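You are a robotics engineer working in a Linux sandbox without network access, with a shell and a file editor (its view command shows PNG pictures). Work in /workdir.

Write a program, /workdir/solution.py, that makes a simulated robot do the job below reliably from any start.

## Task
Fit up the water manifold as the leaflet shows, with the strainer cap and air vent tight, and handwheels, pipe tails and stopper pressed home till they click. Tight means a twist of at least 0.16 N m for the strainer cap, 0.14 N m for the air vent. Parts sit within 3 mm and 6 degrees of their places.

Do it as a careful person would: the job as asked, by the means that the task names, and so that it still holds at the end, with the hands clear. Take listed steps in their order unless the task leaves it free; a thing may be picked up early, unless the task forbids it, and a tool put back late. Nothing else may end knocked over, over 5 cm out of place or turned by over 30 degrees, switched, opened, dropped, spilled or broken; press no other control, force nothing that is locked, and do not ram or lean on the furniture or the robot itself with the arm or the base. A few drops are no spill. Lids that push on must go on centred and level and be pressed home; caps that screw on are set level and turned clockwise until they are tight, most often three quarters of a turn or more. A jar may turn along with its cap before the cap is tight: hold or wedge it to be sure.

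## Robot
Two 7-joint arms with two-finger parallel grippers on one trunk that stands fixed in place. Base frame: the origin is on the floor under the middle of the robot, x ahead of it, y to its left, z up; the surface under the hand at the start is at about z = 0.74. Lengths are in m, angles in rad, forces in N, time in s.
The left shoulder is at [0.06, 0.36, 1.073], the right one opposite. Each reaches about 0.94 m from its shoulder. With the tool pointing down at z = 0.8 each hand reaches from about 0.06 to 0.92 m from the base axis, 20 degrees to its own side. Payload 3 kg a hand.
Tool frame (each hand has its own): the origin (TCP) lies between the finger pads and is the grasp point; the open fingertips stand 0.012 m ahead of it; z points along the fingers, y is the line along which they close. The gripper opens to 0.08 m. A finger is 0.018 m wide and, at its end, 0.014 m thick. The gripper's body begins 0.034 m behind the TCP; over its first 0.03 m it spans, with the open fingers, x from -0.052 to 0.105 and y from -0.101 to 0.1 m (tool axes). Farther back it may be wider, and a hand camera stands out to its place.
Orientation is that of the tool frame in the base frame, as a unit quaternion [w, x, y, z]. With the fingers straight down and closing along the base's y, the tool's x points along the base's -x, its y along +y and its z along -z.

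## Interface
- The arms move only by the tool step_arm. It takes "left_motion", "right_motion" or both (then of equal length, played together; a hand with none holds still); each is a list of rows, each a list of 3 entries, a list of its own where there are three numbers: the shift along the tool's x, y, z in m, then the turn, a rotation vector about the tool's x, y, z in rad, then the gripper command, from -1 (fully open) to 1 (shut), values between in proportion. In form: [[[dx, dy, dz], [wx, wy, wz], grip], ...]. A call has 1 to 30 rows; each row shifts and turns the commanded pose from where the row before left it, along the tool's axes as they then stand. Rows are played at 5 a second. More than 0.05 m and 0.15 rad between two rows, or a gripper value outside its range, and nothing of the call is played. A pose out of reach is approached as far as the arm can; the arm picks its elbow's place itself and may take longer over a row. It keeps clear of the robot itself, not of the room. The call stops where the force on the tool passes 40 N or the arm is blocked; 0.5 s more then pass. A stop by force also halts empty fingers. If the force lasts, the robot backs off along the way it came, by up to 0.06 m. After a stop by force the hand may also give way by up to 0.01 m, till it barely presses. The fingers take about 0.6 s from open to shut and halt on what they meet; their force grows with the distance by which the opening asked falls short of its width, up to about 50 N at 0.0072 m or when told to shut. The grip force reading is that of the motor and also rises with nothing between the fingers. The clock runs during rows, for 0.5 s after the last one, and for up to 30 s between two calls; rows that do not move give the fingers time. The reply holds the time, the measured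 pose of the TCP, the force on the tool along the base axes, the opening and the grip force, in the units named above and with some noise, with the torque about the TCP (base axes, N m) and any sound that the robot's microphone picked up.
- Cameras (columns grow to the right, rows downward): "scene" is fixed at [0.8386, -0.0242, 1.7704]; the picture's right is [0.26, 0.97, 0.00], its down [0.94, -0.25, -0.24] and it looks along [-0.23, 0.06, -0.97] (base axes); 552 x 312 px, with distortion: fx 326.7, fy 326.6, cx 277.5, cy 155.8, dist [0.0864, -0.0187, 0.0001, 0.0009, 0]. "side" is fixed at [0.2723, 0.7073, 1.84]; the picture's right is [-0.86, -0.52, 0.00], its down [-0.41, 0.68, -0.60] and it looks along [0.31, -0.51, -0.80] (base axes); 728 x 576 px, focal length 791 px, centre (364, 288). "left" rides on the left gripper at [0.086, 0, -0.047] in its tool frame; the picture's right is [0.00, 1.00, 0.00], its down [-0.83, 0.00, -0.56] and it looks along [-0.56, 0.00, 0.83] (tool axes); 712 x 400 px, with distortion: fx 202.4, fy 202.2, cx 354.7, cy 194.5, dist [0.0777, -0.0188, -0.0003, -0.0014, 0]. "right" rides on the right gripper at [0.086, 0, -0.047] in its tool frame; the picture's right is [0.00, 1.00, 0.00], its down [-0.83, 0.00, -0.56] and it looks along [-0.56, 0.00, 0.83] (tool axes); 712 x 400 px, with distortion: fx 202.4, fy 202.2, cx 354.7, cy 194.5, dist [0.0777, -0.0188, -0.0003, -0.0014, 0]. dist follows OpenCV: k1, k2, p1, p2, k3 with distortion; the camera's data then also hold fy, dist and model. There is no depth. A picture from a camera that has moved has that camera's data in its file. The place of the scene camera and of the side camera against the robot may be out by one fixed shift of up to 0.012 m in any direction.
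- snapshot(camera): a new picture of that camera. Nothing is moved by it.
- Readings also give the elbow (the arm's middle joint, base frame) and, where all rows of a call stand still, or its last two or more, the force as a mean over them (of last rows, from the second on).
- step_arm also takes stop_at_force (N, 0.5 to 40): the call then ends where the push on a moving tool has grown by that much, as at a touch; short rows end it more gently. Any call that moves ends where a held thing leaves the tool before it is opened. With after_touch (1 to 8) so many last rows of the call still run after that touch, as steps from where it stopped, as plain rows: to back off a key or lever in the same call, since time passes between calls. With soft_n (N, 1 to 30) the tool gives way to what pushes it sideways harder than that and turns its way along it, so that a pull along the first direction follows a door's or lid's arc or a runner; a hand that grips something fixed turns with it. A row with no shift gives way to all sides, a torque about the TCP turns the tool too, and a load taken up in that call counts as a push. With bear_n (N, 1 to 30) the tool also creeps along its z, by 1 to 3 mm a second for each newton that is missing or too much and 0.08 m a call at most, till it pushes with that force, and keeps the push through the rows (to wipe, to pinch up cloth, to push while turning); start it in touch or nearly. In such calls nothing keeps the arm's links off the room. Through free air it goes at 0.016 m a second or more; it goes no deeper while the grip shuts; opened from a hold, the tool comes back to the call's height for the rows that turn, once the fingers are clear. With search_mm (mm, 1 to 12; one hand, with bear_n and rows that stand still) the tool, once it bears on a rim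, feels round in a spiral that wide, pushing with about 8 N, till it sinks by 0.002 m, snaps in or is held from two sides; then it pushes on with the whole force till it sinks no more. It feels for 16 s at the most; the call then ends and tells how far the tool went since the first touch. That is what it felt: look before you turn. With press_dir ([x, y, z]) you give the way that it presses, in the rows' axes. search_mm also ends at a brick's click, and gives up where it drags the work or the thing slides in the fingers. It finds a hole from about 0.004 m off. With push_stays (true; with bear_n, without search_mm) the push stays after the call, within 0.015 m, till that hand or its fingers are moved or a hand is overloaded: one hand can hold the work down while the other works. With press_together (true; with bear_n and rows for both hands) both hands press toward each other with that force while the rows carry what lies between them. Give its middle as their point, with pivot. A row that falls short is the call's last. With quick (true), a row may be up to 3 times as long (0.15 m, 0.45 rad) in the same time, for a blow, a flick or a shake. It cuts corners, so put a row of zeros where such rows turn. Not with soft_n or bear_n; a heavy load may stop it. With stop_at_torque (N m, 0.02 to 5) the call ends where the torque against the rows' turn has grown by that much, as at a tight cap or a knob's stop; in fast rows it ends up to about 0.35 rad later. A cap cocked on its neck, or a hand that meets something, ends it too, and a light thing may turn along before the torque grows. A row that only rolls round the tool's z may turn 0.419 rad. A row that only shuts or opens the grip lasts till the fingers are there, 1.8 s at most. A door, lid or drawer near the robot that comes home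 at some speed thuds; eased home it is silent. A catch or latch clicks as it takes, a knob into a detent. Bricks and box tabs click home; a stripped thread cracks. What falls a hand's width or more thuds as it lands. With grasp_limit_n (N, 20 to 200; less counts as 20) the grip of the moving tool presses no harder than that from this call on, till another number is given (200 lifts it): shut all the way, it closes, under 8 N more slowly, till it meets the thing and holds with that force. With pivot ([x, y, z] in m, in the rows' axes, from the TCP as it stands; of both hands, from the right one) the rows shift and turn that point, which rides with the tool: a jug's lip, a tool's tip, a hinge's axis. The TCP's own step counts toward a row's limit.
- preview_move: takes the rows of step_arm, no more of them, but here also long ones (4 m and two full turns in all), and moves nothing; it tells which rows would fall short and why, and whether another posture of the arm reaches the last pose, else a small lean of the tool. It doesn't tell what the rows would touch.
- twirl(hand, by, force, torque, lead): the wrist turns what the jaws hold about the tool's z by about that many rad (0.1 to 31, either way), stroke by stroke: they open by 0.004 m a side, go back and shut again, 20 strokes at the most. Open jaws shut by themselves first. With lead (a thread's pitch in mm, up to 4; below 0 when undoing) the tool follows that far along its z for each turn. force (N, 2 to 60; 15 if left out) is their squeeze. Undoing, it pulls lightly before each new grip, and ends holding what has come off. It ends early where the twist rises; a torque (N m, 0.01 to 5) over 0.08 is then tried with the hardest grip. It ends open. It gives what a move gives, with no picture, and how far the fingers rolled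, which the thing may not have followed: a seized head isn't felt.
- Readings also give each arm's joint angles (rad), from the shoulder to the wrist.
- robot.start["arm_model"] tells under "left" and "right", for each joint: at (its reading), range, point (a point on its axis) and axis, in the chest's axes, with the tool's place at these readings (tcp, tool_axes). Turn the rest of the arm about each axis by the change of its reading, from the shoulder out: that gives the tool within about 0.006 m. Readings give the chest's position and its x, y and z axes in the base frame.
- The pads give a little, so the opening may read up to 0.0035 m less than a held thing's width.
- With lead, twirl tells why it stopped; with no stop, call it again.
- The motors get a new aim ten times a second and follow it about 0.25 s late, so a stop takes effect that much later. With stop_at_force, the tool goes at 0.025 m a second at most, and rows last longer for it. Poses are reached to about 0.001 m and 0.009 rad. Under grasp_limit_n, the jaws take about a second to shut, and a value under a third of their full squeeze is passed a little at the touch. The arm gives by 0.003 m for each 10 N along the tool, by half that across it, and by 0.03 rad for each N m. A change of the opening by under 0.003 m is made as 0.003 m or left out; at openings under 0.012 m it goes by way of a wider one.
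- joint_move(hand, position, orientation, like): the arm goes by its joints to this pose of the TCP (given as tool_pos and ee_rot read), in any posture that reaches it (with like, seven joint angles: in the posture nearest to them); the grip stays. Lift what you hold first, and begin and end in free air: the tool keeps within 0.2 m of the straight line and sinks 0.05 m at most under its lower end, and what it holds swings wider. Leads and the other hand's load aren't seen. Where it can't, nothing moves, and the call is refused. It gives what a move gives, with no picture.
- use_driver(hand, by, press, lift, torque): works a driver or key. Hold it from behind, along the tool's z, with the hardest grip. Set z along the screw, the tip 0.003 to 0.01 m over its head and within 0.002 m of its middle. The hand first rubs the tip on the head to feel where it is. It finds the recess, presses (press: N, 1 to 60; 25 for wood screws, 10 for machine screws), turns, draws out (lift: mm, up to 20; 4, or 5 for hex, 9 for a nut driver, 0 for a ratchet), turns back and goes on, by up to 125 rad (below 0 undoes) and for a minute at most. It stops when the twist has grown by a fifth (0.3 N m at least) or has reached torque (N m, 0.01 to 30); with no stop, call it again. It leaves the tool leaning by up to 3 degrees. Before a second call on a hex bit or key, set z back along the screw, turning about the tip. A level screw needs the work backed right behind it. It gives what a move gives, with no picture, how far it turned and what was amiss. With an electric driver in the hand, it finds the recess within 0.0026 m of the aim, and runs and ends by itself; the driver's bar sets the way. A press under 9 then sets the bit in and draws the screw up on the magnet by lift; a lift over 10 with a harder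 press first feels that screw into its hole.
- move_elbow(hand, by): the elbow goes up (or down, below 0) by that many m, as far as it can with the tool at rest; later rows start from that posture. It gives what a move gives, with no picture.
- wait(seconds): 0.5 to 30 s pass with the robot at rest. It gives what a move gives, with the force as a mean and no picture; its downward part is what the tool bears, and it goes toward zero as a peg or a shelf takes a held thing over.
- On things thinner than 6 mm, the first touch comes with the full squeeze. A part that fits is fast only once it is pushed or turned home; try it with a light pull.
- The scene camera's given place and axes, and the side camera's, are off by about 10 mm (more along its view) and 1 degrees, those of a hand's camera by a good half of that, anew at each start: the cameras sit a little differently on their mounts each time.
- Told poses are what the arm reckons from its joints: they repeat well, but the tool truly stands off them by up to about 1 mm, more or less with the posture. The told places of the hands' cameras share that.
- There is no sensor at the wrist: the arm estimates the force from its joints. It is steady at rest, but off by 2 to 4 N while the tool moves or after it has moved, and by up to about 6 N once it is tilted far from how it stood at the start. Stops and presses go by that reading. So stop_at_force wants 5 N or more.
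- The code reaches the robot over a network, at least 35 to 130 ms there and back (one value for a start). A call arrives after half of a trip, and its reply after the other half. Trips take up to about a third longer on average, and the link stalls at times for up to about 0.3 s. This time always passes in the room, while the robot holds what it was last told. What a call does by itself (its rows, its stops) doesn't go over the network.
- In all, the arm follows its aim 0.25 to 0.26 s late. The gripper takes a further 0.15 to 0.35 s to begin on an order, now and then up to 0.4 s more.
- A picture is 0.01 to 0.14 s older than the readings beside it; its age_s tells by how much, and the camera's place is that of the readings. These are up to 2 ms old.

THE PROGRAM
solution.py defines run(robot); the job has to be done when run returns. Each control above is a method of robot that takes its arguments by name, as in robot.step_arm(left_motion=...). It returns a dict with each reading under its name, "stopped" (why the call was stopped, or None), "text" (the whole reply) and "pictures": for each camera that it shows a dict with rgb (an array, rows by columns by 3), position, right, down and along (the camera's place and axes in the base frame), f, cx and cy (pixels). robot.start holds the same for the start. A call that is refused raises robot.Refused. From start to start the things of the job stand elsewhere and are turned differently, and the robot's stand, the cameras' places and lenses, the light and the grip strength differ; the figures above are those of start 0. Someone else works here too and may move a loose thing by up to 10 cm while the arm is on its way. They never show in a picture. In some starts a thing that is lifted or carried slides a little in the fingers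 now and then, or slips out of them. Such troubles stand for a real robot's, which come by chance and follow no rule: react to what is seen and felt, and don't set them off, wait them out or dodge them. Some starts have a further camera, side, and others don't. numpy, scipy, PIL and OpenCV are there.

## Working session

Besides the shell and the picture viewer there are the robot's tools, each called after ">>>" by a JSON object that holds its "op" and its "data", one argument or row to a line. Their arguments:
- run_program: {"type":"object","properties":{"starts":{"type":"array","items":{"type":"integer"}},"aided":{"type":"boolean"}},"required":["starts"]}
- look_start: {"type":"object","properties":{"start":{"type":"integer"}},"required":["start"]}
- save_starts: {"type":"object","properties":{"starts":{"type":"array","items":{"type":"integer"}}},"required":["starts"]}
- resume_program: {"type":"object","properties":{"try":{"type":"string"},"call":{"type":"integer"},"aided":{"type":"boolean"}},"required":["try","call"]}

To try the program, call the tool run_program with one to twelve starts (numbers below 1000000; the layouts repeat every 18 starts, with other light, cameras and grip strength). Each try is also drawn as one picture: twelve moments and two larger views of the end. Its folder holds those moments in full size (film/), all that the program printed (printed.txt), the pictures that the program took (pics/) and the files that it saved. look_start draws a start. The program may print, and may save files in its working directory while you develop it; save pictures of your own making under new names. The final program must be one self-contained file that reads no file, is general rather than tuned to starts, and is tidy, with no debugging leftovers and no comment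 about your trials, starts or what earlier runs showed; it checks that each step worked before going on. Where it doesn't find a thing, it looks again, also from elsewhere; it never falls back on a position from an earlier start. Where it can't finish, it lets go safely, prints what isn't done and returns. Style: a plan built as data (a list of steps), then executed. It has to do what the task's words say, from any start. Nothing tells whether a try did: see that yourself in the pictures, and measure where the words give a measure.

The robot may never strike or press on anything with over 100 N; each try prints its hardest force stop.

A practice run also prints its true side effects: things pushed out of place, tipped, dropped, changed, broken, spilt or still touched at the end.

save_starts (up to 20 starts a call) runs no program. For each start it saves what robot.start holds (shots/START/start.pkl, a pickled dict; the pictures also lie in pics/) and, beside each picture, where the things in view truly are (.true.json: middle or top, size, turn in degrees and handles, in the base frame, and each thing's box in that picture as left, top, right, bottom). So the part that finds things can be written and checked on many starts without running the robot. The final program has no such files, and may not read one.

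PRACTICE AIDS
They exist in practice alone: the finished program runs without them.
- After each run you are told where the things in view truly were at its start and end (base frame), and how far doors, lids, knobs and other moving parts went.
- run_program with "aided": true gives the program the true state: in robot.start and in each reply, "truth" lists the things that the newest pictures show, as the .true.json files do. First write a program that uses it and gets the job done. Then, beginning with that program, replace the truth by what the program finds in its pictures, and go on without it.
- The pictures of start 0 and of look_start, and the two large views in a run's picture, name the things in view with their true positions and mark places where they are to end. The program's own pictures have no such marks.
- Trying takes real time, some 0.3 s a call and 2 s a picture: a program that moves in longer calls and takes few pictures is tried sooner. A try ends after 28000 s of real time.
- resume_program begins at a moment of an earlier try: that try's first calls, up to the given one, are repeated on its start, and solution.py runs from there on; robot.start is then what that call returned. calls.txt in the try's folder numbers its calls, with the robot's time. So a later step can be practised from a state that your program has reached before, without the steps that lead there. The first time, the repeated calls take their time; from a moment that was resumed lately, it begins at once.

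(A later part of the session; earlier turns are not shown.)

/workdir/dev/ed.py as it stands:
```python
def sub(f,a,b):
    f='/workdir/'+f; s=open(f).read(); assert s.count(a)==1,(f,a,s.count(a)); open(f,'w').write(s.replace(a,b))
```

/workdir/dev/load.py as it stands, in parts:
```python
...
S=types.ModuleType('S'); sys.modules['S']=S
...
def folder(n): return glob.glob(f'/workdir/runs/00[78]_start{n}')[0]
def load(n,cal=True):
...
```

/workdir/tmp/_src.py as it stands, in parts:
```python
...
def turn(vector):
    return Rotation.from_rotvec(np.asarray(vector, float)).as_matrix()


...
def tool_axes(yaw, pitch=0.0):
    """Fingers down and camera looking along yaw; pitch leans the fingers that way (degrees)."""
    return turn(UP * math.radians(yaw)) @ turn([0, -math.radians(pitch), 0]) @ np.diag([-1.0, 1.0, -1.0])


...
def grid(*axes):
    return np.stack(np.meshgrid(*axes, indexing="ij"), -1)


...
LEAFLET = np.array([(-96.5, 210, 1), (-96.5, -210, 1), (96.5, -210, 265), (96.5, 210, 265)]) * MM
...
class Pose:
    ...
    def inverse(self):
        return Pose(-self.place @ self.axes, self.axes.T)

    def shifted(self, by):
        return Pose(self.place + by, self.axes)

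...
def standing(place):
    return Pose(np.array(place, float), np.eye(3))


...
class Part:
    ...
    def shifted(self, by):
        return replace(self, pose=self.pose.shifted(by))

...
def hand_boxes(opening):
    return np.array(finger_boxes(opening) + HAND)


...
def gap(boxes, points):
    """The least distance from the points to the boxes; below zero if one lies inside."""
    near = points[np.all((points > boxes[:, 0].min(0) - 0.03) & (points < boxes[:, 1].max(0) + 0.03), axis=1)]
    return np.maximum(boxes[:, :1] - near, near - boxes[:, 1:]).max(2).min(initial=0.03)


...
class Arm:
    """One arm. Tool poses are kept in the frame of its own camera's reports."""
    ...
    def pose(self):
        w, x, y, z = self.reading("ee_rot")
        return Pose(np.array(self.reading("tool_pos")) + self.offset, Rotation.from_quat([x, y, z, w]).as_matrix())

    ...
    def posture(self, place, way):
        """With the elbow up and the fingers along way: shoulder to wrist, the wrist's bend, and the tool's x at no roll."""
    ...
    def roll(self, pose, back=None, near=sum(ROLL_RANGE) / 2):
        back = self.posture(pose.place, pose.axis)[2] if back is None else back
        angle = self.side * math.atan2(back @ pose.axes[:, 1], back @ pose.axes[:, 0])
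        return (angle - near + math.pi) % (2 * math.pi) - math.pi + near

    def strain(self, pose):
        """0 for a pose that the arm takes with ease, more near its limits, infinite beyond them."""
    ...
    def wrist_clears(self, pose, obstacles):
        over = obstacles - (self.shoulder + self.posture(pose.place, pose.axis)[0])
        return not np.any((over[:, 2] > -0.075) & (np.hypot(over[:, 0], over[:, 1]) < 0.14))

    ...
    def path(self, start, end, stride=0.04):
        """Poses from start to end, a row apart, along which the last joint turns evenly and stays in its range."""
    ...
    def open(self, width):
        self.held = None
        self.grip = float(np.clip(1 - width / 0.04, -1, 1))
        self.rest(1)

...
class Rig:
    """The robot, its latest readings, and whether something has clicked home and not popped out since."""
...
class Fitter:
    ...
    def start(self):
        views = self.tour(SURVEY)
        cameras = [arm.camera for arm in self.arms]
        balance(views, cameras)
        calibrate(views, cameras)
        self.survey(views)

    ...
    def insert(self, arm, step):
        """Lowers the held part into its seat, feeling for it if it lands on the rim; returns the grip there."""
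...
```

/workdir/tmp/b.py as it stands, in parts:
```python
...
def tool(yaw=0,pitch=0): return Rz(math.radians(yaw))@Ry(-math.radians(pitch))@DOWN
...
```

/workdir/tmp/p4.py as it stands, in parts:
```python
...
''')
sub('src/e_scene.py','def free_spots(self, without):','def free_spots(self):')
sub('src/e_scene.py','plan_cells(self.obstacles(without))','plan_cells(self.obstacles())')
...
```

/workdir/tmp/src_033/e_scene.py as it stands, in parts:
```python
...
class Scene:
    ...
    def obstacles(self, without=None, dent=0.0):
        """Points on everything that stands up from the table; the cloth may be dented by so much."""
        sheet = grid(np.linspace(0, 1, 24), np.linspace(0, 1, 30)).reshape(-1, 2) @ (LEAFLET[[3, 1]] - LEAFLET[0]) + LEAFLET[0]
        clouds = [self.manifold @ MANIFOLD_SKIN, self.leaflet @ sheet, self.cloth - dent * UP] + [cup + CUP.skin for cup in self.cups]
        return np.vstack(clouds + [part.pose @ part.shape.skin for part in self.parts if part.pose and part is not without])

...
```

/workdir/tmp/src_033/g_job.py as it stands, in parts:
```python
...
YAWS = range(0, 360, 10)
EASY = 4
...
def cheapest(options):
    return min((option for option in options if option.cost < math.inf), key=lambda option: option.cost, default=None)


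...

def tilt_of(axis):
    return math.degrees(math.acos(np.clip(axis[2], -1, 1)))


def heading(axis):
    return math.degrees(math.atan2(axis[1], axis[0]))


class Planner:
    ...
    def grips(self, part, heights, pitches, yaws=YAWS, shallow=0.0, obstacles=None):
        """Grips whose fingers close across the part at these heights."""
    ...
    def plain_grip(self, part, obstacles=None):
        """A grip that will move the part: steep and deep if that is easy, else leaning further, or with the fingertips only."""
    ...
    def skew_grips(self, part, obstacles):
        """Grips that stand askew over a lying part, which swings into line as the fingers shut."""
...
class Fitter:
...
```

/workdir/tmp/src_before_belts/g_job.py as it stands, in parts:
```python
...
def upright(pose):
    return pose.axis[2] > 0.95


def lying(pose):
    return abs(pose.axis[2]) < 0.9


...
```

```bash
cd /workdir; md5sum solution.py; sed -n 135,290p src/g_job.py
```

```text
b0f67b34273e7da80a751e7fc09d98a6  solution.py
        return cheapest(self.grip(arm, tool, width, obstacles) for tool in tools if self.headroom(tool, width + 0.01) > 0.5 * MM)

    def seat(self, step):
        return standing(self.scene.manifold @ (step.mouth - UP * step.home))

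    def fitting_grip(self, part, step):
        """A grip with which one arm can take the standing part and fit it, too."""
        best = {}
        for pitch in (0,) if step.means == "screw" else (0, 10, 20, 30):
            for grip in self.grips(part, [part.shape.grip], [pitch]):
                best[grip.arm, pitch] = min(best.get((grip.arm, pitch), grip), grip, key=lambda each: each.cost)
        options = []
        for grip in best.values():
            placing = self.placing(grip.arm, part, grip.tool.inverse() @ part.pose, grip.width, self.seat(step))
            if placing:
                options.append(replace(grip, cost=grip.cost + placing.cost))
        return cheapest(options)

    def fitting_cost(self, arm, part, step):
        """How well this arm could fit the part if it stood within easy reach."""
        costs = [math.inf]
        for pitch in (0,) if step.means == "screw" else (0, 10, 20, 30):
            hold = Pose(UP * part.shape.grip, tool_axes(0, pitch)).inverse()
            placing = self.placing(arm, part, hold, 2 * part.shape.radius, self.seat(step))
            costs += [placing.cost + pitch / 20] if placing else []
        return min(costs)

    def giving_grip(self, part):
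        """A grip near the foot that leaves the top to the other hand."""
        if not lying(part.pose):
            return cheapest(self.grips(part, [part.shape.give - 3.5 * MM], [0]))
        yaw, pitch = heading(part.pose.axis), 90 - tilt_of(part.pose.axis)
        return cheapest(self.grips(part, [part.shape.give, part.shape.give - 4 * MM], [pitch, pitch + 10, pitch + 20], [yaw]))

    def plain_grip(self, part, obstacles=None):
        """A grip that will move the part: steep and deep if that is easy, else leaning further, or with the fingertips only."""
        shape, yaw, options = part.shape, heading(part.pose.axis), []
        for pitches, shallow in ((0, 10, 20), 0), ((-50, -40, -30, -20, -10, 30, 40, 50), 0), (range(-50, 51, 5), 7 * MM):
            if lying(part.pose):
                options += self.grips(part, np.linspace(4 * MM, shape.length - 4 * MM, 7), pitches, [yaw, yaw + 180], shallow, obstacles)
                ends = self.grips(part, [shape.length / 2] if shape.length < 0.065 else [], pitches, [yaw + 90, yaw - 90], shallow, obstacles)
                options += [replace(grip, cost=grip.cost + 2) for grip in ends]
            else:
                heights = [shape.grip, shape.grip + 3 * MM] if upright(part.pose) else shape.give + np.array([-6.5, -3.5, 6]) * MM
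                options += self.grips(part, heights, pitches, YAWS, shallow, obstacles)
            if any(grip.cost < EASY for grip in options):
                break
        return cheapest(options)

    def skew_grips(self, part, obstacles):
        """Grips that stand askew over a lying part, which swings into line as the fingers shut."""
        for height, skew in itertools.product(np.linspace(0.25, 0.75, 4) * part.shape.length, np.radians((20, -20, 35, -35))):
            point = part.pose @ (UP * height)
            swung = replace(part, pose=Pose(point, turn(UP * skew)) @ part.pose.shifted(-point))
            yaw = heading(swung.pose.axis)
            for grip in self.grips(swung, [height], range(-40, 51, 10), [yaw, yaw + 180], 2 * MM, obstacles):
                wide = self.grip(grip.arm, grip.tool, grip.width / math.cos(skew) + 0.02 * abs(math.tan(skew)), obstacles)
                if gap(hand_boxes(wide.opening), grip.tool.inverse() @ part.pose @ part.shape.skin) > 1.5 * MM:
                    yield replace(grip, cost=grip.cost + wide.cost + 4 * abs(skew), opening=wide.opening)

    def any_grip(self, part):
        """A plain grip, else a skew one; at a pinch the hand may dent the cloth."""
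        for dent in (0.0, 0.03, 0.06):
            obstacles = self.scene.obstacles(part, dent)
            grip = self.plain_grip(part, obstacles) or cheapest(self.skew_grips(part, obstacles) if lying(part.pose) else [])
            if grip:
                return grip
        return None

    def bearing(self, contact, stroke, obstacles):
        """The best way to set shut fingertips on this point and make the stroke: flat if there is room, else on their edge."""
        options = []
        for arm, yaw, pitch in itertools.product(self.arms, YAWS, (0, 10, 20)):
            tool = Pose(contact, tool_axes(yaw, pitch)) @ standing(np.array([-9 * np.sign(pitch), 0, -12]) * MM)
            start, end = (self.grip(arm, each, 0, obstacles) for each in (tool, tool.shifted(stroke)))
            options.append(replace(start, cost=start.cost + end.cost + pitch / 5))
        return cheapest(options)

    def drag(self, part):
        """How the fingertips can roll and slide a lying part toward a spot where it can be gripped.

        Gives their pose, their stroke and how far the part goes: as far as it rolls, that is half the stroke.
        """
        axis, obstacles = unit(part.pose.axis * [1, 1, 0]), self.scene.obstacles(part, 0.06)
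        obstacles = obstacles[np.linalg.norm(obstacles - part.middle(), axis=1) < 0.38]
        for far, angle in itertools.product((0.028, 0.045, 0.065), np.radians((0, 180, 45, -45, 135, -135, 90, -90))):
            by = far * turn(UP * angle) @ axis
            rise = self.scene.ground(part.spine() + by).max() - self.scene.ground(part.spine()).max()
            room = min(part.shifted(share * by).room(obstacles) for share in (0.5, 1))
            if rise > 0 or room < 0 or not self.plain_grip(part.shifted(by + rise * UP), obstacles):
                continue
            by *= ROLL / max(ROLL, far * abs(math.sin(angle)))
            across = by - axis * (axis @ by)
            for point in part.spine()[[6, 3, 8, 1, 10]]:
                if grip := self.bearing(point + UP * part.shape.radius - across / 2, by + across, obstacles):
                    return grip, by + across, by
        raise Trouble(f"the fingers cannot get at the {part.name}")

    def within_grasp(self, part):
        grip = part.pose and self.plain_grip(part)
        return grip and grip.cost < EASY

    def resting(self, arm, next_arm):
        """Where the held part is put down for the next arm: upright if the grip allows it, else in any way that it can rest."""
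        part, obstacles = arm.held, self.scene.obstacles()
        spots, room = self.scene.free_spots()
        costs = 0.06 / np.minimum(room, 0.09) + np.linalg.norm(spots - arm.pose.place, axis=1)
        for each in (arm, next_arm):
            far = np.linalg.norm((spots - each.shoulder)[:, :2], axis=1)
            costs += 20 * np.maximum(0, far - 0.73) + 20 * np.maximum(0, 0.56 - far)
        for tilt in (0, *(90 - math.degrees(rise) for rise in part.shape.lying), 90, 180):
            pitch = min(np.arange(-50, 70, 0.5), key=lambda each: abs(tilt_of(tool_axes(0, each) @ arm.hold.axis) - tilt) + abs(each) / 10)
            if abs(tilt_of(tool_axes(0, pitch) @ arm.hold.axis) - tilt) > 4:
                continue
            options = []
            for index, yaw in itertools.product(np.argsort(costs)[:120:8], YAWS[::2]):
                axes = tool_axes(yaw, pitch) @ arm.hold.axes
                spot, axis = spots[index], axes[:, 2]
                target = Pose((spot - axis * part.shape.length / 2) * [1, 1, 0] + UP * (spot[2] + part.shape.lowest(axis[2])), axes)
                tool = target @ arm.hold.inverse()
                drop = max(0.0, MM - self.headroom(tool, arm.width + 0.016))
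                if drop < (6 * MM if lying(target) else MM) and arm.strain(tool) < math.inf:
                    grip = self.grip(arm, tool.shifted(drop * UP), arm.width, obstacles)
                    options.append((grip.cost + costs[index], grip, replace(part, pose=target)))
            grips = []
            for cost, grip, placed in sorted(options, key=lambda option: option[0]):
                if cost < min((each.cost - 1 for each in grips), default=math.inf) and placed.room(obstacles) > 4 * MM:
                    then = self.giving_grip(placed) if tilt else cheapest(
                        each for each in self.grips(placed, [part.shape.grip], [0], YAWS[::3]) if each.arm is next_arm)
                    grips += [replace(grip, cost=cost + then.cost)] if then else []
            if grips:
                return cheapest(grips)
        raise Trouble(f"there is no room to put the {part.name} down")

    def handing(self, giver, taker):
        """Where the two tools meet to pass the held part: (cost, giver's tool, the taker's tool in the part's axes, opening)."""
        part, shape = giver.held, giver.held.shape
        giving = giver.hold.inverse() @ box_points(hand_boxes(giver.width), 4 * MM)
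        takes = []
        for yaw in heading(giver.hold.inverse().axes[:, 1]) + np.arange(0, 360, 90):
            for height in max(shape.grip, shape.give + 0.02) + np.arange(0, 12, 1.5) * MM:
                take = Pose(UP * height, tool_axes(yaw))
                width = pinch(shape, take.inverse())
                if width and min(gap(hand_boxes(width + extra), take.inverse() @ giving) for extra in (0, 0.008, 0.016)) > 2.5 * MM:
                    takes.append((take, width))
                    break
        obstacles, options = self.scene.obstacles(part), []
        for rise, angle in itertools.product(np.radians((0, 15, 30, 45, 60)), np.radians(range(0, 360, 30))):
            axes = along(UP, np.array([0, taker.side * math.cos(rise), math.sin(rise)])).axes @ turn(UP * angle)
            for (take, width), height in itertools.product(takes, (0.88, 0.92, 0.96, 1.0)):
                pose = Pose(np.array([0.53, 0, height]), axes)
                tools = (giver, pose @ giver.hold.inverse()), (taker, pose @ take)
                cost = sum(arm.strain(tool) + (1 + tool.axis[2]) ** 2 for arm, tool in tools) + 8 * (height - 0.88)
                options.append((cost, tools, take, width))
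        for cost, tools, take, width in sorted(options, key=lambda option: option[0]):
            if cost < math.inf and all(gap(hand_boxes(0.06), each.inverse() @ obstacles) > 0.02 and self.headroom(each, 0.06) > 0.03
```

View /workdir/runs/034_start125/film.png

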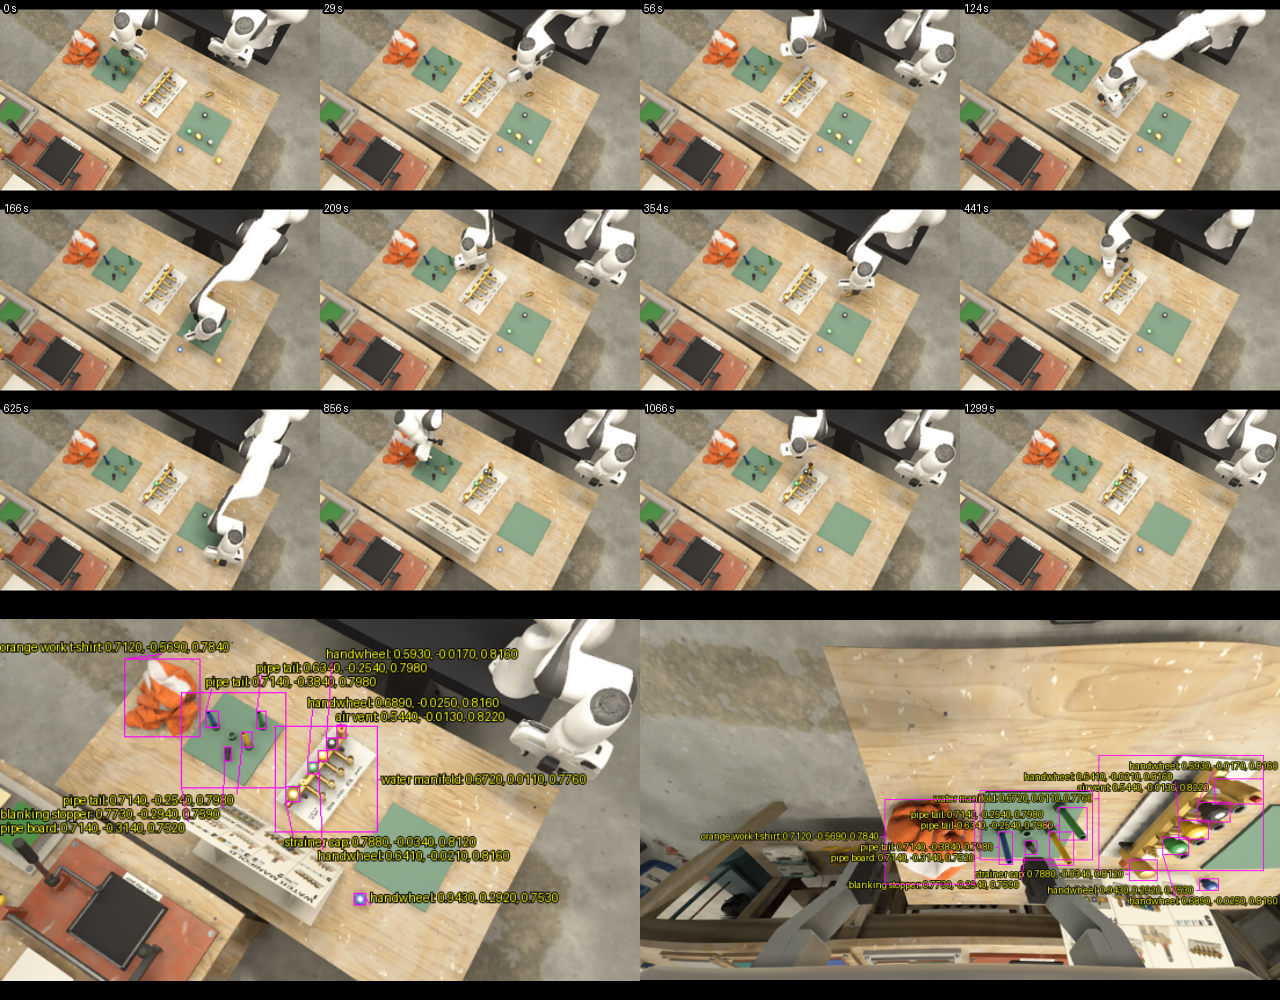

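>>> {"op": "save_starts", "data": {
  "starts": [125,107,143,161]
}}

```text
shots/125: start.pkl, pics/000_scene.true.json, pics/000_right.true.json, pics/000_left.true.json, pics/000_side.true.json
shots/107: start.pkl, pics/000_scene.true.json, pics/000_right.true.json, pics/000_left.true.json, pics/000_side.true.json
shots/143: start.pkl, pics/000_scene.true.json, pics/000_right.true.json, pics/000_left.true.json, pics/000_side.true.json
shots/161: start.pkl, pics/000_scene.true.json, pics/000_right.true.json, pics/000_left.true.json, pics/000_side.true.json
```

```bash
cd /workdir; sed -n 1,60p src/d_things.py | cut -c1-190; sed -n 278,293p src/d_things.py; grep -n "def finger_boxes" -A8 src/*.py; grep -n "def tool_axes" -A6 src/a_geom.py; sed -n 366,412p src/g_job.py; sed -n 519,553p src/g_job.py
```

```text
# ---------------------------------------------------------------- the things of the job

WHEEL = Turned([(0, 10.6, 12.5, 10.6, "own"), (12.5, 14.5, 13.5, 16, "own"), (13.5, 16, 24.5, 16, "own"), (24.5, 16, 27.3, 13, "own")],
               marks=[(27.3, 7, "white")], rims=[(0, 10.6), (0, 4.2), (13.5, 15.3), (27.3, 13), (27.3, 7)], lying=(22,), grip=23, give=2.5)
TAIL = Turned([(0, 7.5, 100, 7.5, "own")], rims=[(0, 7.5), (100, 7.5)], grip=80, give=28)
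STOPPER = Turned([(0, 6.2, 1.5, 7.4, "own"), (1.5, 7.4, 26.5, 7.4, "own"), (26.5, 10.9, 39, 10.9, "own"), (39, 10.9, 41, 9, "own")],
                 rims=[(0, 6.2), (26.5, 10.9), (41, 9)], lying=(8.2, 0), grip=37, give=9)
STRAINER = Turned([(0, 10, 43, 10, "own"), (43, 10.5, 56, 10.5, "collar")], belts=[(43.5, 10.5, "grey", "collar")],
                  rims=[(0, 10), (4.7, 10), (43.5, 10.5), (56, 10.5)], grip=57, give=20)
CAP = Turned([(0, 18.6, 29, 19, "own"), (29, 19, 31, 16, "own")], marks=[(0, 14.3, "bore")], rims=[(0, 18.6), (0, 14.3), (29, 19)], grip=20, give=3)
VENT = Turned([(0, 9.5, 12, 9.5, "own"), (12, 12, 14.5, 14, "own"), (14.5, 14, 45, 14, "own"), (45, 14, 48, 11, "own"),
               (48, 4.8, 56, 4.8, "red")], rims=[(0, 9.6), (1.2, 5.5), (14.2, 14), (56, 4.8)], grip=39, give=21)
CUP = Turned([(0, 14, 16, 14, "board")])
OUTLET = Turned([(0, 12.5, 16, 12.5, "brass")])
BOARD_TOP = TABLE + 8 * MM
BOARD_SIDE = 0.24
CUPS = np.array([(0, -70, 8), (0, -5, 8), (0, 60, 8), (-80, 60, 8)]) * MM

# The manifold, in its own axes: x from the pot to the vent, y from the outlets to the bar, z from the table.
PLATE = np.array([(155, 85, 8), (-155, 85, 8), (-155, -85, 8), (155, -85, 8)]) * MM
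POT = np.array([-120, 35, 64]) * MM
STUD = np.array([125, 35, 63]) * MM
SPINDLES = [np.array([x, 35, 72.5]) * MM for x in (-68, -20, 28, 76)]
OUTLETS = [np.array([x, -35, 64.5]) * MM for x in (-68, -20, 28, 76)]


def rod(start, end, radius):
    """Points on the skin of a round bar; all in mm."""
    start, way = np.array(start) * MM, np.subtract(end, start) * MM
    solid = Turned([(0, radius, np.linalg.norm(way) / MM, radius, "brass")])
    return start + solid.skin @ frame(way, np.array([0.6, 0.7, 0.1])).T


def manifold_skin():
    rods = [((-157, 35, 32), (-130, 35, 32), 11), ((-130, 35, 32), (140, 35, 32), 15), ((-120, 35, 15), (-120, 35, 55), 17),
            ((-120, 35, 55), (-120, 35, 64), 14), ((125, 35, 45), (125, 35, 53), 11), ((125, 35, 53), (125, 35, 63), 4.7),
            ((-100, 5, 10), (-100, 65, 10), 7), ((100, 5, 10), (100, 65, 10), 7)]
    for x in (-68, -20, 28, 76):
        rods += [((x, 35, 45), (x, 35, 53.5), 11.5), ((x, 35, 53.5), (x, 35, 60.5), 7.7), ((x, 35, 60.5), (x, 35, 72.5), 3.9),
                 ((x, -35, 32), (x, 25, 32), 10), ((x, -35, 21), (x, -35, 64.5), 12.5)]
    return np.vstack([rod(*each) for each in rods])


MANIFOLD_SKIN = manifold_skin()
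LEAFLET = np.array([(-96.5, 210, 1), (-96.5, -210, 1), (96.5, -210, 265), (96.5, 210, 265)]) * MM


def manifold_probes(eye):
    probes = outline_probes(PLATE, "neutral", eye)
    for outlet in OUTLETS:
        if unit(eye - outlet)[2] > 0.4:
            probes += ring_probes(outlet, 11.5 * MM, "neutral", eye) + ring_probes(outlet, 7.8 * MM, "neutral", eye, outward=-1)
    return probes


@dataclass
class Pose:
    place: np.ndarray
        score, pose = search_plan([(green, *slab(BOARD_SIDE / 2, BOARD_SIDE / 2, 0.012))], np.radians(np.arange(-45, 45, 3)))
        if score > 0.35:
            boards.append(Pose(*refine(best_views(views, pose.place, 6), lambda eye: outline_probes(corners, "board", eye),
                                       pose.place, pose.axes, freedom((10, 10, 0), (0, 0, 5)))))
            cv2.fillConvexPoly(green, plan_cells(pose @ corners), 0)
    return boards


def find_leaflet(views):
    """The leaflet leans back from a foot that faces the robot, with bare table before it and beside it."""
    seen = evidence(views, FLOOR_PLAN + TABLE * UP)
    points = grid(np.arange(-0.1125, -0.07, 3 * MM), np.arange(-0.24, 0.24, 3 * MM), [0.0]).reshape(-1, 3)
    inside = (points[:, 0] > LEAFLET[0, 0]) & (abs(points[:, 1]) < LEAFLET[0, 1])
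    layers = [(seen["white"] * (FLOOR_PLAN[..., 0] > 0.6), points, inside / inside.sum()), (seen["wood"], points, ~inside / np.sum(~inside))]
    _, pose = search_plan(layers, np.radians(np.arange(-20, 21, 2)))
    return Pose(*refine(views, lambda eye: outline_probes(LEAFLET, "white", eye), pose.place, pose.axes, freedom((10, 10, 0), (0, 0, 3))))
src/b_view.py:157:def finger_boxes(opening):
src/b_view.py-158-    """The fingers as boxes (lowest and highest corner) in the tool's axes."""
src/b_view.py-159-    boxes = []
src/b_view.py-160-    for inner, outer, back, front in ((0, 0.0145, -0.008, 0.0125), (0.002, 0.021, -0.020, -0.008), (0.002, 0.027, -0.036, -0.020)):
src/b_view.py-161-        for side in (1, -1):
src/b_view.py-162-            low, high = sorted(side * (opening / 2 + y) for y in (inner, outer))
src/b_view.py-163-            boxes.append(((-0.010, low, back), (0.010, high, front)))
src/b_view.py-164-    return boxes
src/b_view.py-165-
45:def tool_axes(yaw, pitch=0.0):
46-    """Fingers down and camera looking along yaw; pitch leans the fingers that way (degrees)."""
47-    return turn(UP * math.radians(yaw)) @ turn([0, -math.radians(pitch), 0]) @ np.diag([-1.0, 1.0, -1.0])
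48-
49-
50-def level(angle):
51-    return np.array([math.cos(angle), math.sin(angle), 0.0])
    def start(self):
        views = self.tour(SURVEY)
        cameras = [arm.camera for arm in self.arms]
        balance(views, cameras)
        calibrate(views, cameras)
        self.survey(views)

    def survey(self, views=None):
        """Reads the whole table afresh, from further places too if something is missing."""
        views = views or self.tour(SURVEY)
        self.scene.read(views)
        if not all(part.pose for part in self.scene.parts):
            more = self.tour(SECOND_SURVEY)
            self.scene.read(more + views)

    def circle_round(self, arm, point, count):
        """Pictures of a point from other sides."""
        views, obstacles = [], self.scene.obstacles(arm.held)
        facing = heading(-arm.pose.axes[:, 0])
        for swing in (70, -70, 140, -140, 35, -35, 0):
            tools = [Pose(point + UP * height - level(math.radians(facing + swing)) * back, tool_axes(facing + swing, pitch))
                     for back, pitch in ((0, 0), (0.06, 10), (0.12, 25)) for height in (0.11, 0.15)]
            tool = next((tool for tool in tools if arm.strain(tool) < 2 and gap(hand_boxes(0.08), tool.inverse() @ obstacles) > 0.02), None)
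            if tool and len(views) < count:
                self.travel(arm, tool)
                views.append(arm.look())
        return views

    def confirm(self, arm, part):
        """Measures the part from close by; tells whether it is still about where it was."""
        before = part.pose
        views = [arm.look()]
        if lying(before):
            views += self.circle_round(arm, part.middle(), 1)
        shifts = grid(np.arange(-24, 25, 3) * MM, np.arange(-24, 25, 3) * MM, [0.0]).reshape(-1, 3)
        for more in (0, 2):
            views += self.circle_round(arm, part.middle(before), more)
            guesses = before, before.shifted(shifts[likeness(part, before, views, shifts).argmax()])
            pose = max((self.scene.settle(part, guess, views, (6, 3, 2)) for guess in guesses), key=lambda each: match(part, each, views))
            if match(part, pose, views) > 0.75:
                part.pose = pose
                break
        else:
            self.scene.find([part], views, np.linalg.norm((FLOOR_PLAN - before.place)[..., :2], axis=2) < 0.16)
        return part.pose and np.linalg.norm(part.middle() - part.middle(before)) < 6 * MM and part.pose.axis @ before.axis > 0.98

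    @staticmethod
    def fetch(self, step):
        """Ends with the part upright in a hand that can fit it, and returns that arm."""
        part, planner, fresh = self.parts[step.part], self.planner, False
        for _ in range(14):
            if part.pose is None:
                raise Trouble(f"the {part.name} is no longer where it was")
            ready = planner.fitting_grip(part, step) if upright(part.pose) else planner.giving_grip(part)
            grip = ready or planner.any_grip(part)
            if not grip and lying(part.pose):
                self.drag(part)
                fresh = False
                continue
            if not grip:
                raise Trouble(f"the fingers cannot get at the {part.name}")
            arm = grip.arm
            self.alone(arm)
            if fresh is not arm:
                arm.open(0.08)
                self.travel(arm, grip.tool.shifted(HOVER * UP))
                fresh = self.confirm(arm, part) and arm
                continue
            axis, fresh = part.pose.axis, False
            fitter = min(self.arms, key=lambda each: planner.fitting_cost(each, part, step))
            self.take(grip, part)
            arm.shift(0.03 * UP)
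            if ready and axis[2] > 0.95:
                return arm
            if ready:
                self.put_down(self.hand_over(arm), fitter)
            else:
                self.put_down(arm, fitter if axis[2] > 0.9 else arm)
        raise Trouble(f"the {part.name} could not be brought into a hand")

    # ---- fitting
```

```bash
cd /workdir; cat dev/dry.py dev/resume.py; for n in 17 35 53 71 89 107; do for f in runs/*_start$n/log.txt; do [ -f $f ] && { echo $f; grep -E "take .*blue handwheel|cannot get" $f | head -3 | cut -c1-150; }; done; done
```

```text
"""Dry run: a perfect robot, no vision. Prints the plan's course and any clash."""
from load import *
import math, traceback
from scipy.spatial.transform import Rotation
MM=S.MM
start0=pickle.load(open(glob.glob('/workdir/shots/*/start.pkl')[0],'rb'))
V=os.environ.get('V')
class Fake:
    class Refused(Exception): pass
    def __init__(s,n):
        s.start=dict(start0); s.state=dict(s.start); s.notes=[]; s.rows=0; s.looks=0; s.f=None; s.clash={}
    def put(s,h,p):
        x,y,z,w=Rotation.from_matrix(p.axes).as_quat(); s.state[h+'_tool_pos']=p.place; s.state[h+'_ee_rot']=[w,x,y,z]
    def reply(s,**k): return dict(s.state,stopped=None,text='',**{})|k
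    def check(s,arm,p):
        sc=s.f.scene; boxes=S.hand_boxes(arm.opening); cur=s.cur
        obst=sc.obstacles(arm.held)
        g=S.gap(boxes,p.inverse()@obst)
        if g<-1.0*MM: s.clash[cur,'hand']=min(s.clash.get((cur,'hand'),0),round(g*1e3,1))
        o=s.f.other(arm); g=S.gap(boxes,p.inverse()@(o.pose@S.box_points(S.hand_boxes(o.opening),0.006)))
        if g<1*MM: s.clash[cur,'arms']=min(s.clash.get((cur,'arms'),1),round(g*1e3,1))
        l,b,_=arm.posture(p.place,p.axis)
        if np.linalg.norm(l)>0.719 or b<0.19 or b>2.7 or not -3.55<arm.roll(p,near=s.state[arm.hand+'_joint angles'][6])<2.0: s.clash[cur,'reach']=s.clash.get((cur,'reach'),0)+1
        if s.f.planner.headroom(p,arm.opening)<-9*MM: s.clash[cur,'ground']=1
    def step_arm(s,left_motion=None,right_motion=None,**k):
        h='left' if left_motion else 'right'; arm=s.f.arms[h=='right']; p=arm.pose; text=''; stopped=None
        for sh,sp,g in left_motion or right_motion:
            assert np.linalg.norm(sh)<=0.05 and (np.linalg.norm(sp)<=0.15 or np.linalg.norm(sp[:2])<1e-6 and abs(sp[2])<=0.419),(sh,sp)
            q=p@S.Pose(np.array(sh),S.turn(sp)); s.rows+=1
            if 'stop_at_force' in k and arm.held and np.linalg.norm(sh)>0:
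                part=q@arm.hold; seat=s.f.planner.seat(s.step)
                if np.linalg.norm((part.place-seat.place)[:2])<3*MM:
                    if part.place[2]<seat.place[2]-MM: stopped='force'; text='heard a snap'; break
                elif (part@arm.held.shape.skin)[:,2].min()<s.f.scene.ground(part.place)-MM: stopped='force'; break
            p=q
            s.state[h+'_opening']=(arm.held and arm.width) or (1-g)*0.04
            s.state[h+'_joint angles']=[0,0,0,0,0,1]+[arm.roll(p,near=s.state[h+'_joint angles'][6])]
            if np.linalg.norm(sh)+np.linalg.norm(sp)>0: s.check(arm,p)
            if 'stop_at_torque' in k: stopped='torque'; break
        s.put(h,p); return s.reply(text=text,stopped=stopped)
    def move_elbow(s,**k): return s.reply()
    def twirl(s,**k): return s.reply(stopped='torque')
def dry(n):
    R=Fake(n); F=S.Fitter; known=pickle.load(open(folder(n)+'/scene.pkl','rb'))
    def start(f):
        R.f=f; R.cur='start'
        for p,q in zip(f.scene.parts,known.parts): p.pose=q.pose
        f.scene.__dict__.update({k:v for k,v in known.__dict__.items() if k!='parts'})
        for arm in f.arms: R.put(arm.hand,f.station(arm,*S.PARK)); R.state[arm.hand+'_joint angles']=[0,0,0,0,0,1]+[arm.roll(f.station(arm,*S.PARK))]
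        f.rig.reply=R.reply()
    def look(arm): R.looks+=1
    def shut(arm,w,*a,**k): arm.grip=1.0; R.state[arm.hand+'_opening']=w; arm.rig.reply=R.reply(); return True
    def confirm(f,arm,part):
        R.looks+=1
        if S.lying(part.pose): f.circle_round(arm,part.middle(),1)
        return True
    F.start=start; S.Arm.look=look; S.Arm.shut=shut; F.confirm=confirm; F.check_hold=staticmethod(lambda *a:False); F.measure_manifold=lambda f,*a:True
    F.see_in_seat=lambda *a:0.0; F.survey=lambda f,*a:R.notes.append('SURVEY')
    if not hasattr(F,'_o'): F._o={k:getattr(F,k) for k in ('fit','take','put_down','hand_over','insert','draw_near')}
    def wrap(name,note):
        def g(f,*a):
            t=note(f,*a)
            if t: R.notes.append(t)
            R.cur=(R.step.part,name); return F._o[name](f,*a)
        setattr(F,name,g)
    def onfit(f,step): R.step=step; return '|'+''.join(w[0] for w in step.part.split())+':'
    tilt=lambda p: round(S.tilt_of(-p.axis))
    wrap('fit',onfit); wrap('take',lambda f,g,p:f"{g.arm.hand[0].upper()}{tilt(g.tool) or ''}"+(f'({g.cost:.0f})' if g.cost>4 else '')+('' if p.name==R.step.part else '*'+p.name))
    wrap('put_down',lambda f,*a:'p'); wrap('hand_over',lambda f,*a:'h'); wrap('insert',lambda f,*a:''); wrap('draw_near',lambda f,*a:'')
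    if os.environ.get('ONLY'):
        fit=F.fit
        def only(f,step):
            if step.part in os.environ['ONLY'].split(','): return fit(f,step)
            p=f.parts[step.part]; p.pose=f.planner.seat(step); p.fitted=True
        F.fit=only
    t=time.time()
    try: S.run(R)
    except Exception: print(traceback.format_exc()[-400:])
    print(n%18,''.join(R.notes),f'rows {R.rows} looks {R.looks} {time.time()-t:.0f}s moved {np.linalg.norm(R.f.drawn)*1e3:.0f}',{k:float(v) for k,v in R.clash.items()} or '',flush=True)
def T(p): return f"{np.round(p.place*1e3)} z{p.axis.round(2)} x{p.axes[:,0].round(2)}"
if V:
    def spy(cls,name,show):
        f=getattr(cls,name)
        def g(s,*a,**k):
            try: r=f(s,*a,**k)
            except S.Trouble as e: print(name,'!!',e); raise
            print(name,show(r,s,*a)); return r
        setattr(cls,name,g)
    G=lambda r,s,p,*a: f"part {T(p.pose)} -> "+(f"{r.arm.hand} {r.cost:.1f} {T(r.tool)}" if r else 'None')
    for k in ('giving_grip','any_grip','fitting_grip'): spy(S.Planner,k,G)
    spy(S.Planner,'resting',lambda r,s,arm,*a:f"{r.cost:.1f} {T(r.tool)} hold {T(arm.hold)}")
if __name__=='__main__':
    for n in map(int,sys.argv[1:]): dry(n)


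# scratch: go on from a state in which most parts are fitted
_MODEL = {'left': {'point': [[0.06, 0.36, 0.0]]}, 'right': {'point': [[0.06, -0.36, 0.0]]}}
def _run(robot):
    robot.start.setdefault('arm_model', _MODEL)
    f = Fitter(robot)
    views = f.tour(SURVEY)
    cams = [a.camera for a in f.arms]
    balance(views, cams); calibrate(views, cams)
    f.scene.move_manifold(find_manifold(views))
    steps = [s for ss in leaflet_plan() for s in ss]
    for s in steps:
        if s.part not in TODO + MISSING: f.parts[s.part].pose, f.parts[s.part].fitted = f.planner.seat(s), True
    f.scene.read(views)
    f.work_through([s for s in steps if s.part in TODO])
    f.stand_back()
    print('done')
runs/018_start53/log.txt
[234|676]  take left blue handwheel [938.5 292.1 768.3] yaw 180 tilt 40.0 cost 7.2 w 32/48
[253|744]  take right blue handwheel [589.9 142.9 763. ] yaw -30 tilt 0.2 cost 0.7 w 32/48
runs/020_start71/log.txt
runs/024_start89/log.txt
[358|987]  take left blue handwheel [943.1 290.3 765.9] yaw 180 tilt 40.0 cost 7.7 w 32/48
[503|1346]  take left blue handwheel [943.  290.3 765.9] yaw 180 tilt 40.0 cost 7.5 w 32/48
[519|1395]  take right blue handwheel [574.6 157.8 762.8] yaw -20 tilt 0.3 cost 0.7 w 32/48
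runs/033_start107/log.txt
[340|991]  take left blue handwheel [941.8 292.  765.9] yaw 180 tilt 40.0 cost 7.5 w 32/48
[386|1109]  take left blue handwheel [942.2 291.9 765.9] yaw 180 tilt 40.0 cost 7.4 w 32/48
[431|1224]  take left blue handwheel [942.2 291.8 765.9] yaw 180 tilt 40.0 cost 7.3 w 32/48
```

```bash
cd /workdir; cat > tmp/reach.py <<'E'
import sys; sys.path.insert(0,'dev')
from load import *
import math, json
MM=S.MM
for n in (125,107,143,161):
    st=pickle.load(open(f'shots/{n}/start.pkl','rb'))
    T=[t for f in glob.glob(f'shots/{n}/pics/*.true.json') for t in (lambda j: j if isinstance(j,list) else j.get('things',j))(json.load(open(f)))]
    print(n, st['chest position'], st['arm_model']['left']['point'][0], {t['name']:(t.get('centre') or t.get('middle')) for t in T if t['name']=='leaflet'}, [t.get('centre') for t in T if t['name']=='handwheel' and t['centre'][0]>0.9][:1])
print(st['arm_model']['left']['range'])
class R: start=st
rig=S.Rig(R); arm=S.Arm(rig,'left')
L=S.Pose(np.array([0.988,-0.001,0.74]),S.turn(S.UP*math.radians(1)))
sheet=L@(S.grid(np.linspace(0,1,24),np.linspace(0,1,30)).reshape(-1,2)@(S.LEAFLET[[3,1]]-S.LEAFLET[0])+S.LEAFLET[0])
for back in (0,7):
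  print('back',back)
  for yaw in (160,165,170,175,180,190):
    row=[]
    for pitch in (-30,-35,-40,-45,-50,-55):
        ax=S.tool_axes(yaw,pitch); t=S.Pose(np.array([0.943,0.292,0.766])-back*MM*ax[:,2],ax)
        line,bend,b=arm.posture(t.place,t.axis)
        row.append(f"{np.linalg.norm(line)*1e3:.0f}/{bend:.2f}/{arm.roll(t):.2f}/g{S.gap(S.hand_boxes(0.048),t.inverse()@sheet)*1e3:.0f}/{'w' if not arm.wrist_clears(t,sheet) else ''}{'' if arm.strain(t)<99 else 'X'}{'' if arm.strain(t.shifted(0.06*S.UP))<99 else 'H'}")
    print(yaw,*row)
E
python tmp/reach.py
```

```text
125 [-0.0, 0.0001, 1.0731] [0.06, 0.36, 0.0] {'leaflet': [0.988, -0.001, 0.873]} [[0.943, 0.292, 0.753]]
107 [0.0, -0.0001, 1.073] [0.06, 0.36, 0.0] {'leaflet': [0.988, -0.001, 0.873]} [[0.943, 0.292, 0.753]]
143 [-0.0001, -0.0, 1.0728] [0.06, 0.36, 0.0] {'leaflet': [0.988, -0.001, 0.873]} [[0.943, 0.292, 0.753]]
161 [0.0001, -0.0, 1.073] [0.06, 0.36, 0.0] {} [[0.943, 0.292, 0.753]]
[[-2.86234, 2.86234], [-1.72788, 1.72788], [-2.86234, 2.86234], [0.10472, 3.03687], [-2.86234, 2.86234], [-0.57596, 3.12414], [-3.64774, 2.07694]]
back 0
160 729/0.64/-3.59/g14/XH 722/0.54/-3.65/g17/XH 718/0.39/-3.82/g20/XH 719/0.36/2.14/g23/XH 728/0.30/1.67/g26/XH 737/0.26/1.20/g29/XH
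165 728/0.61/-3.45/g10/XH 721/0.51/-3.50/g13/XH 717/0.33/-3.64/g15/XH 718/0.26/2.32/g17/XH 734/0.26/1.65/g20/XH 748/0.22/1.01/g23/XH
170 727/0.60/-3.30/g7/X 720/0.49/-3.33/g8/XH 716/0.29/-3.42/g10/XH 715/0.17/-3.65/g12/XH 735/0.23/1.80/g14/XH 760/0.22/0.80/g16/XH
175 726/0.60/-3.16/g3/X 720/0.48/-3.16/g4/X 715/0.27/-3.17/g5/ 713/0.13/-3.20/g7/XH 719/0.15/-3.75/g9/XH 775/0.25/0.13/g10/XH
180 727/0.60/-3.01/g-3/X 720/0.49/-2.99/g-0/X 715/0.28/-2.92/g1/ 714/0.16/-2.73/g2/XH 733/0.22/-1.90/g3/XH 763/0.22/-0.71/g4/XH
190 729/0.63/-2.73/g-14/XH 722/0.53/-2.67/g-12/X 718/0.37/-2.51/g-9/X 719/0.34/-2.17/g-8/X 729/0.28/-1.66/g-9/XH 739/0.25/-1.16/g-9/XH
back 7
160 724/0.64/-3.59/g21/XH 717/0.48/-3.69/g24/XH 714/0.34/-3.89/g26/XH 718/0.31/1.99/g27/XH 731/0.32/1.43/g30/XH 738/0.28/0.99/g30/XH
165 723/0.62/-3.45/g16/XH 716/0.43/-3.54/g18/XH 712/0.28/-3.70/g20/XH 717/0.26/2.12/g22/XH 740/0.29/1.35/g26/XH 750/0.25/0.77/g30/XH
170 722/0.61/-3.30/g9/X 715/0.39/-3.36/g12/XH 710/0.24/-3.46/g15/XH 714/0.17/-3.88/g17/XH 749/0.28/1.28/g20/XH 762/0.25/0.49/g23/XH
175 722/0.60/-3.16/g4/X 714/0.38/-3.17/g7/ 709/0.22/-3.18/g9/H 707/0.09/-3.25/g12/XH 781/0.35/0.42/g15/XH 769/0.25/0.06/g17/XH
180 722/0.61/-3.01/g1/X 715/0.39/-2.97/g2/ 710/0.23/-2.89/g4/H 712/0.15/-2.51/g7/XH 752/0.29/-1.25/g10/XH 764/0.25/-0.40/g11/XH
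190 724/0.64/-2.73/g-7/X 717/0.46/-2.62/g-7/X 713/0.33/-2.44/g-6/ 718/0.30/-2.01/g-5/X 733/0.31/-1.41/g-3/XH 741/0.27/-0.94/g-2/XH
```

```bash
cd /workdir; cat dev/ed.py; python - <<'E'
import sys; sys.path.insert(0,'dev')
from ed import sub
sub('src/g_job.py','''def tilt_of(axis):''','''def standing_heights(part):
    """Where along it a part that stands on either end is gripped."""
    return part.shape.grip + np.array([0, 3]) * MM if upright(part.pose) else part.shape.give + np.array([-6.5, -3.5, 6]) * MM


def tilt_of(axis):''')
sub('src/g_job.py','''                heights = [shape.grip, shape.grip + 3 * MM] if upright(part.pose) else shape.give + np.array([-6.5, -3.5, 6]) * MM
                options += self.grips(part, heights, pitches, YAWS, shallow, obstacles)
''','''                options += self.grips(part, standing_heights(part), pitches, YAWS, shallow, obstacles)
''')
sub('src/g_job.py','''    def any_grip(self, part):
        """A plain grip, else a skew one; at a pinch the hand may dent the cloth."""
        for dent in (0.0, 0.03, 0.06):
            obstacles = self.scene.obstacles(part, dent)
            grip = self.plain_grip(part, obstacles) or cheapest(self.skew_grips(part, obstacles) if lying(part.pose) else [])
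            if grip:
''','''    def far_grips(self, part, obstacles):
        """Grips with the arm stretched out to a standing part; so few poses will do there that they are tried in fine steps."""
        nearest = min((arm.shoulder - part.pose.place for arm in self.arms), key=np.linalg.norm)
        for shallow in (0, 3 * MM, 6 * MM):
            yield from self.grips(part, standing_heights(part), range(-46, -9, 2), heading(nearest) + np.arange(-30, 31, 2), shallow, obstacles)

    def any_grip(self, part):
        """A plain grip, else a skew or a far one; at a pinch the hand may dent the cloth."""
        for dent in (0.0, 0.03, 0.06):
            obstacles = self.scene.obstacles(part, dent)
            grip = self.plain_grip(part, obstacles)
            if lying(part.pose):
                grip = grip or cheapest(self.skew_grips(part, obstacles))
            elif not grip or grip.cost > EASY:
                grip = cheapest(filter(None, [grip, *self.far_grips(part, obstacles)]))
            if grip:
''')
sub('src/e_scene.py','np.linspace(0, 1, 24), np.linspace(0, 1, 30)','np.linspace(0, 1, 66), np.linspace(0, 1, 54)')
E
cat > tmp/reach2.py <<'E'
import sys; sys.path.insert(0,'dev')
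from load import *
import math
MM=S.MM
st=pickle.load(open('shots/125/start.pkl','rb'))
class R: start=st
f=S.Fitter(R); sc=f.scene; known=pickle.load(open(folder(17)+'/scene.pkl','rb'))
sc.__dict__.update({k:v for k,v in known.__dict__.items() if k!='parts'})
print(len(S.MANIFOLD_SKIN),len(sc.obstacles()),sc.leaflet.place)
p=f.parts['blue handwheel']
for lx,ly in ((0.988,-0.001),(0.983,0.004)):
  sc.leaflet=S.Pose(np.array([lx,ly,0.74]),S.turn(S.UP*math.radians(1)))
  for y in (0.286,0.292):
    for x in (0.938,0.943,0.946,0.949,0.952):
        p.pose=S.standing(np.array([x,y,0.74])); t=time.time(); g=f.planner.any_grip(p); t=time.time()-t
        if g:
            l,b,_=g.arm.posture(g.tool.place,g.tool.axis); h=g.tool.inverse()@p.pose
            print(lx,x,y,f"cost {g.cost:.1f} yaw {S.heading(-g.tool.axes[:,0]):.0f} tilt {S.tilt_of(-g.tool.axis):.0f} z {g.tool.place[2]*1e3:.0f} dx {(x-g.tool.place[0])*1e3:.1f} stretch {np.linalg.norm(l)*1e3:.0f} bend {b:.2f} roll {g.arm.roll(g.tool):.2f} gap {S.gap(S.hand_boxes(g.opening),g.tool.inverse()@sc.obstacles(p))*1e3:.1f} {t:.1f}s")
        else: print(lx,x,y,None,f'{t:.1f}s')
E
python tmp/reach2.py
```

```text
def sub(f,a,b):
    f='/workdir/'+f; s=open(f).read(); assert s.count(a)==1,(f,a,s.count(a)); open(f,'w').write(s.replace(a,b))Traceback (most recent call last):
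  File "/workdir/tmp/reach2.py", line 7, in <module>
    f=S.Fitter(R); sc=f.scene; known=pickle.load(open(folder(17)+'/scene.pkl','rb'))
                                                      ~~~~~~^^^^
  File "/workdir/dev/load.py", line 8, in folder
    def folder(n): return glob.glob(f'/workdir/runs/00[78]_start{n}')[0]
                          ~~~~~~~~~~~~~~~~~~~~~~~~~~~~~~~~~~~~~~~~~~~^^^
IndexError: list index out of range
```

```bash
cd /workdir; ls -d runs/00[78]_* | sed 's/.*start//' | tr '\n' ' '; sed -i 's/folder(17)/folder(35)/' tmp/reach2.py; python tmp/reach2.py
```

```text
18 19 20 21 22 23 24 25 26 27 28 29 30 31 32 33 34 35 4221 10623 [ 0.992 -0.     0.74 ]
0.988 0.938 0.286 cost 7.5 yaw 173 tilt 36 z 766 dx 0.0 stretch 714 bend 0.35 roll -3.22 gap 7.1 10.7s
0.988 0.943 0.286 cost 8.4 yaw 173 tilt 38 z 768 dx 1.8 stretch 715 bend 0.32 roll -3.23 gap 6.5 10.2s
0.988 0.946 0.286 cost 9.3 yaw 173 tilt 40 z 768 dx 3.8 stretch 714 bend 0.27 roll -3.25 gap 6.2 7.7s
0.988 0.949 0.286 None 17.1s
0.988 0.952 0.286 None 17.4s
0.988 0.938 0.292 cost 7.4 yaw 174 tilt 36 z 766 dx 0.0 stretch 714 bend 0.35 roll -3.23 gap 7.2 7.8s
0.988 0.943 0.292 cost 8.4 yaw 174 tilt 38 z 768 dx 1.8 stretch 714 bend 0.31 roll -3.23 gap 6.6 9.0s
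0.988 0.946 0.292 cost 8.9 yaw 174 tilt 40 z 768 dx 1.9 stretch 716 bend 0.28 roll -3.24 gap 5.6 9.0s
0.988 0.949 0.292 cost 9.4 yaw 174 tilt 40 z 771 dx 3.8 stretch 716 bend 0.29 roll -3.24 gap 6.3 10.0s
0.988 0.952 0.292 None 29.0s
0.983 0.938 0.286 cost 7.7 yaw 171 tilt 36 z 766 dx 0.0 stretch 715 bend 0.36 roll -3.31 gap 5.3 10.6s
0.983 0.943 0.286 cost 8.7 yaw 171 tilt 38 z 768 dx 1.8 stretch 715 bend 0.32 roll -3.32 gap 4.7 10.1s
0.983 0.946 0.286 cost 10.0 yaw 173 tilt 40 z 768 dx 3.8 stretch 714 bend 0.27 roll -3.25 gap 2.6 10.4s
0.983 0.949 0.286 None 29.7s
0.983 0.952 0.286 None 18.5s
0.983 0.938 0.292 cost 7.7 yaw 172 tilt 36 z 766 dx 0.0 stretch 714 bend 0.35 roll -3.31 gap 5.6 7.1s
0.983 0.943 0.292 cost 8.6 yaw 172 tilt 38 z 768 dx 1.8 stretch 715 bend 0.32 roll -3.32 gap 4.9 9.7s
0.983 0.946 0.292 cost 9.4 yaw 172 tilt 38 z 768 dx 3.7 stretch 716 bend 0.33 roll -3.32 gap 3.7 10.7s
0.983 0.949 0.292 cost 10.4 yaw 174 tilt 40 z 771 dx 3.8 stretch 716 bend 0.29 roll -3.24 gap 2.1 10.7s
0.983 0.952 0.292 None 32.1s
```

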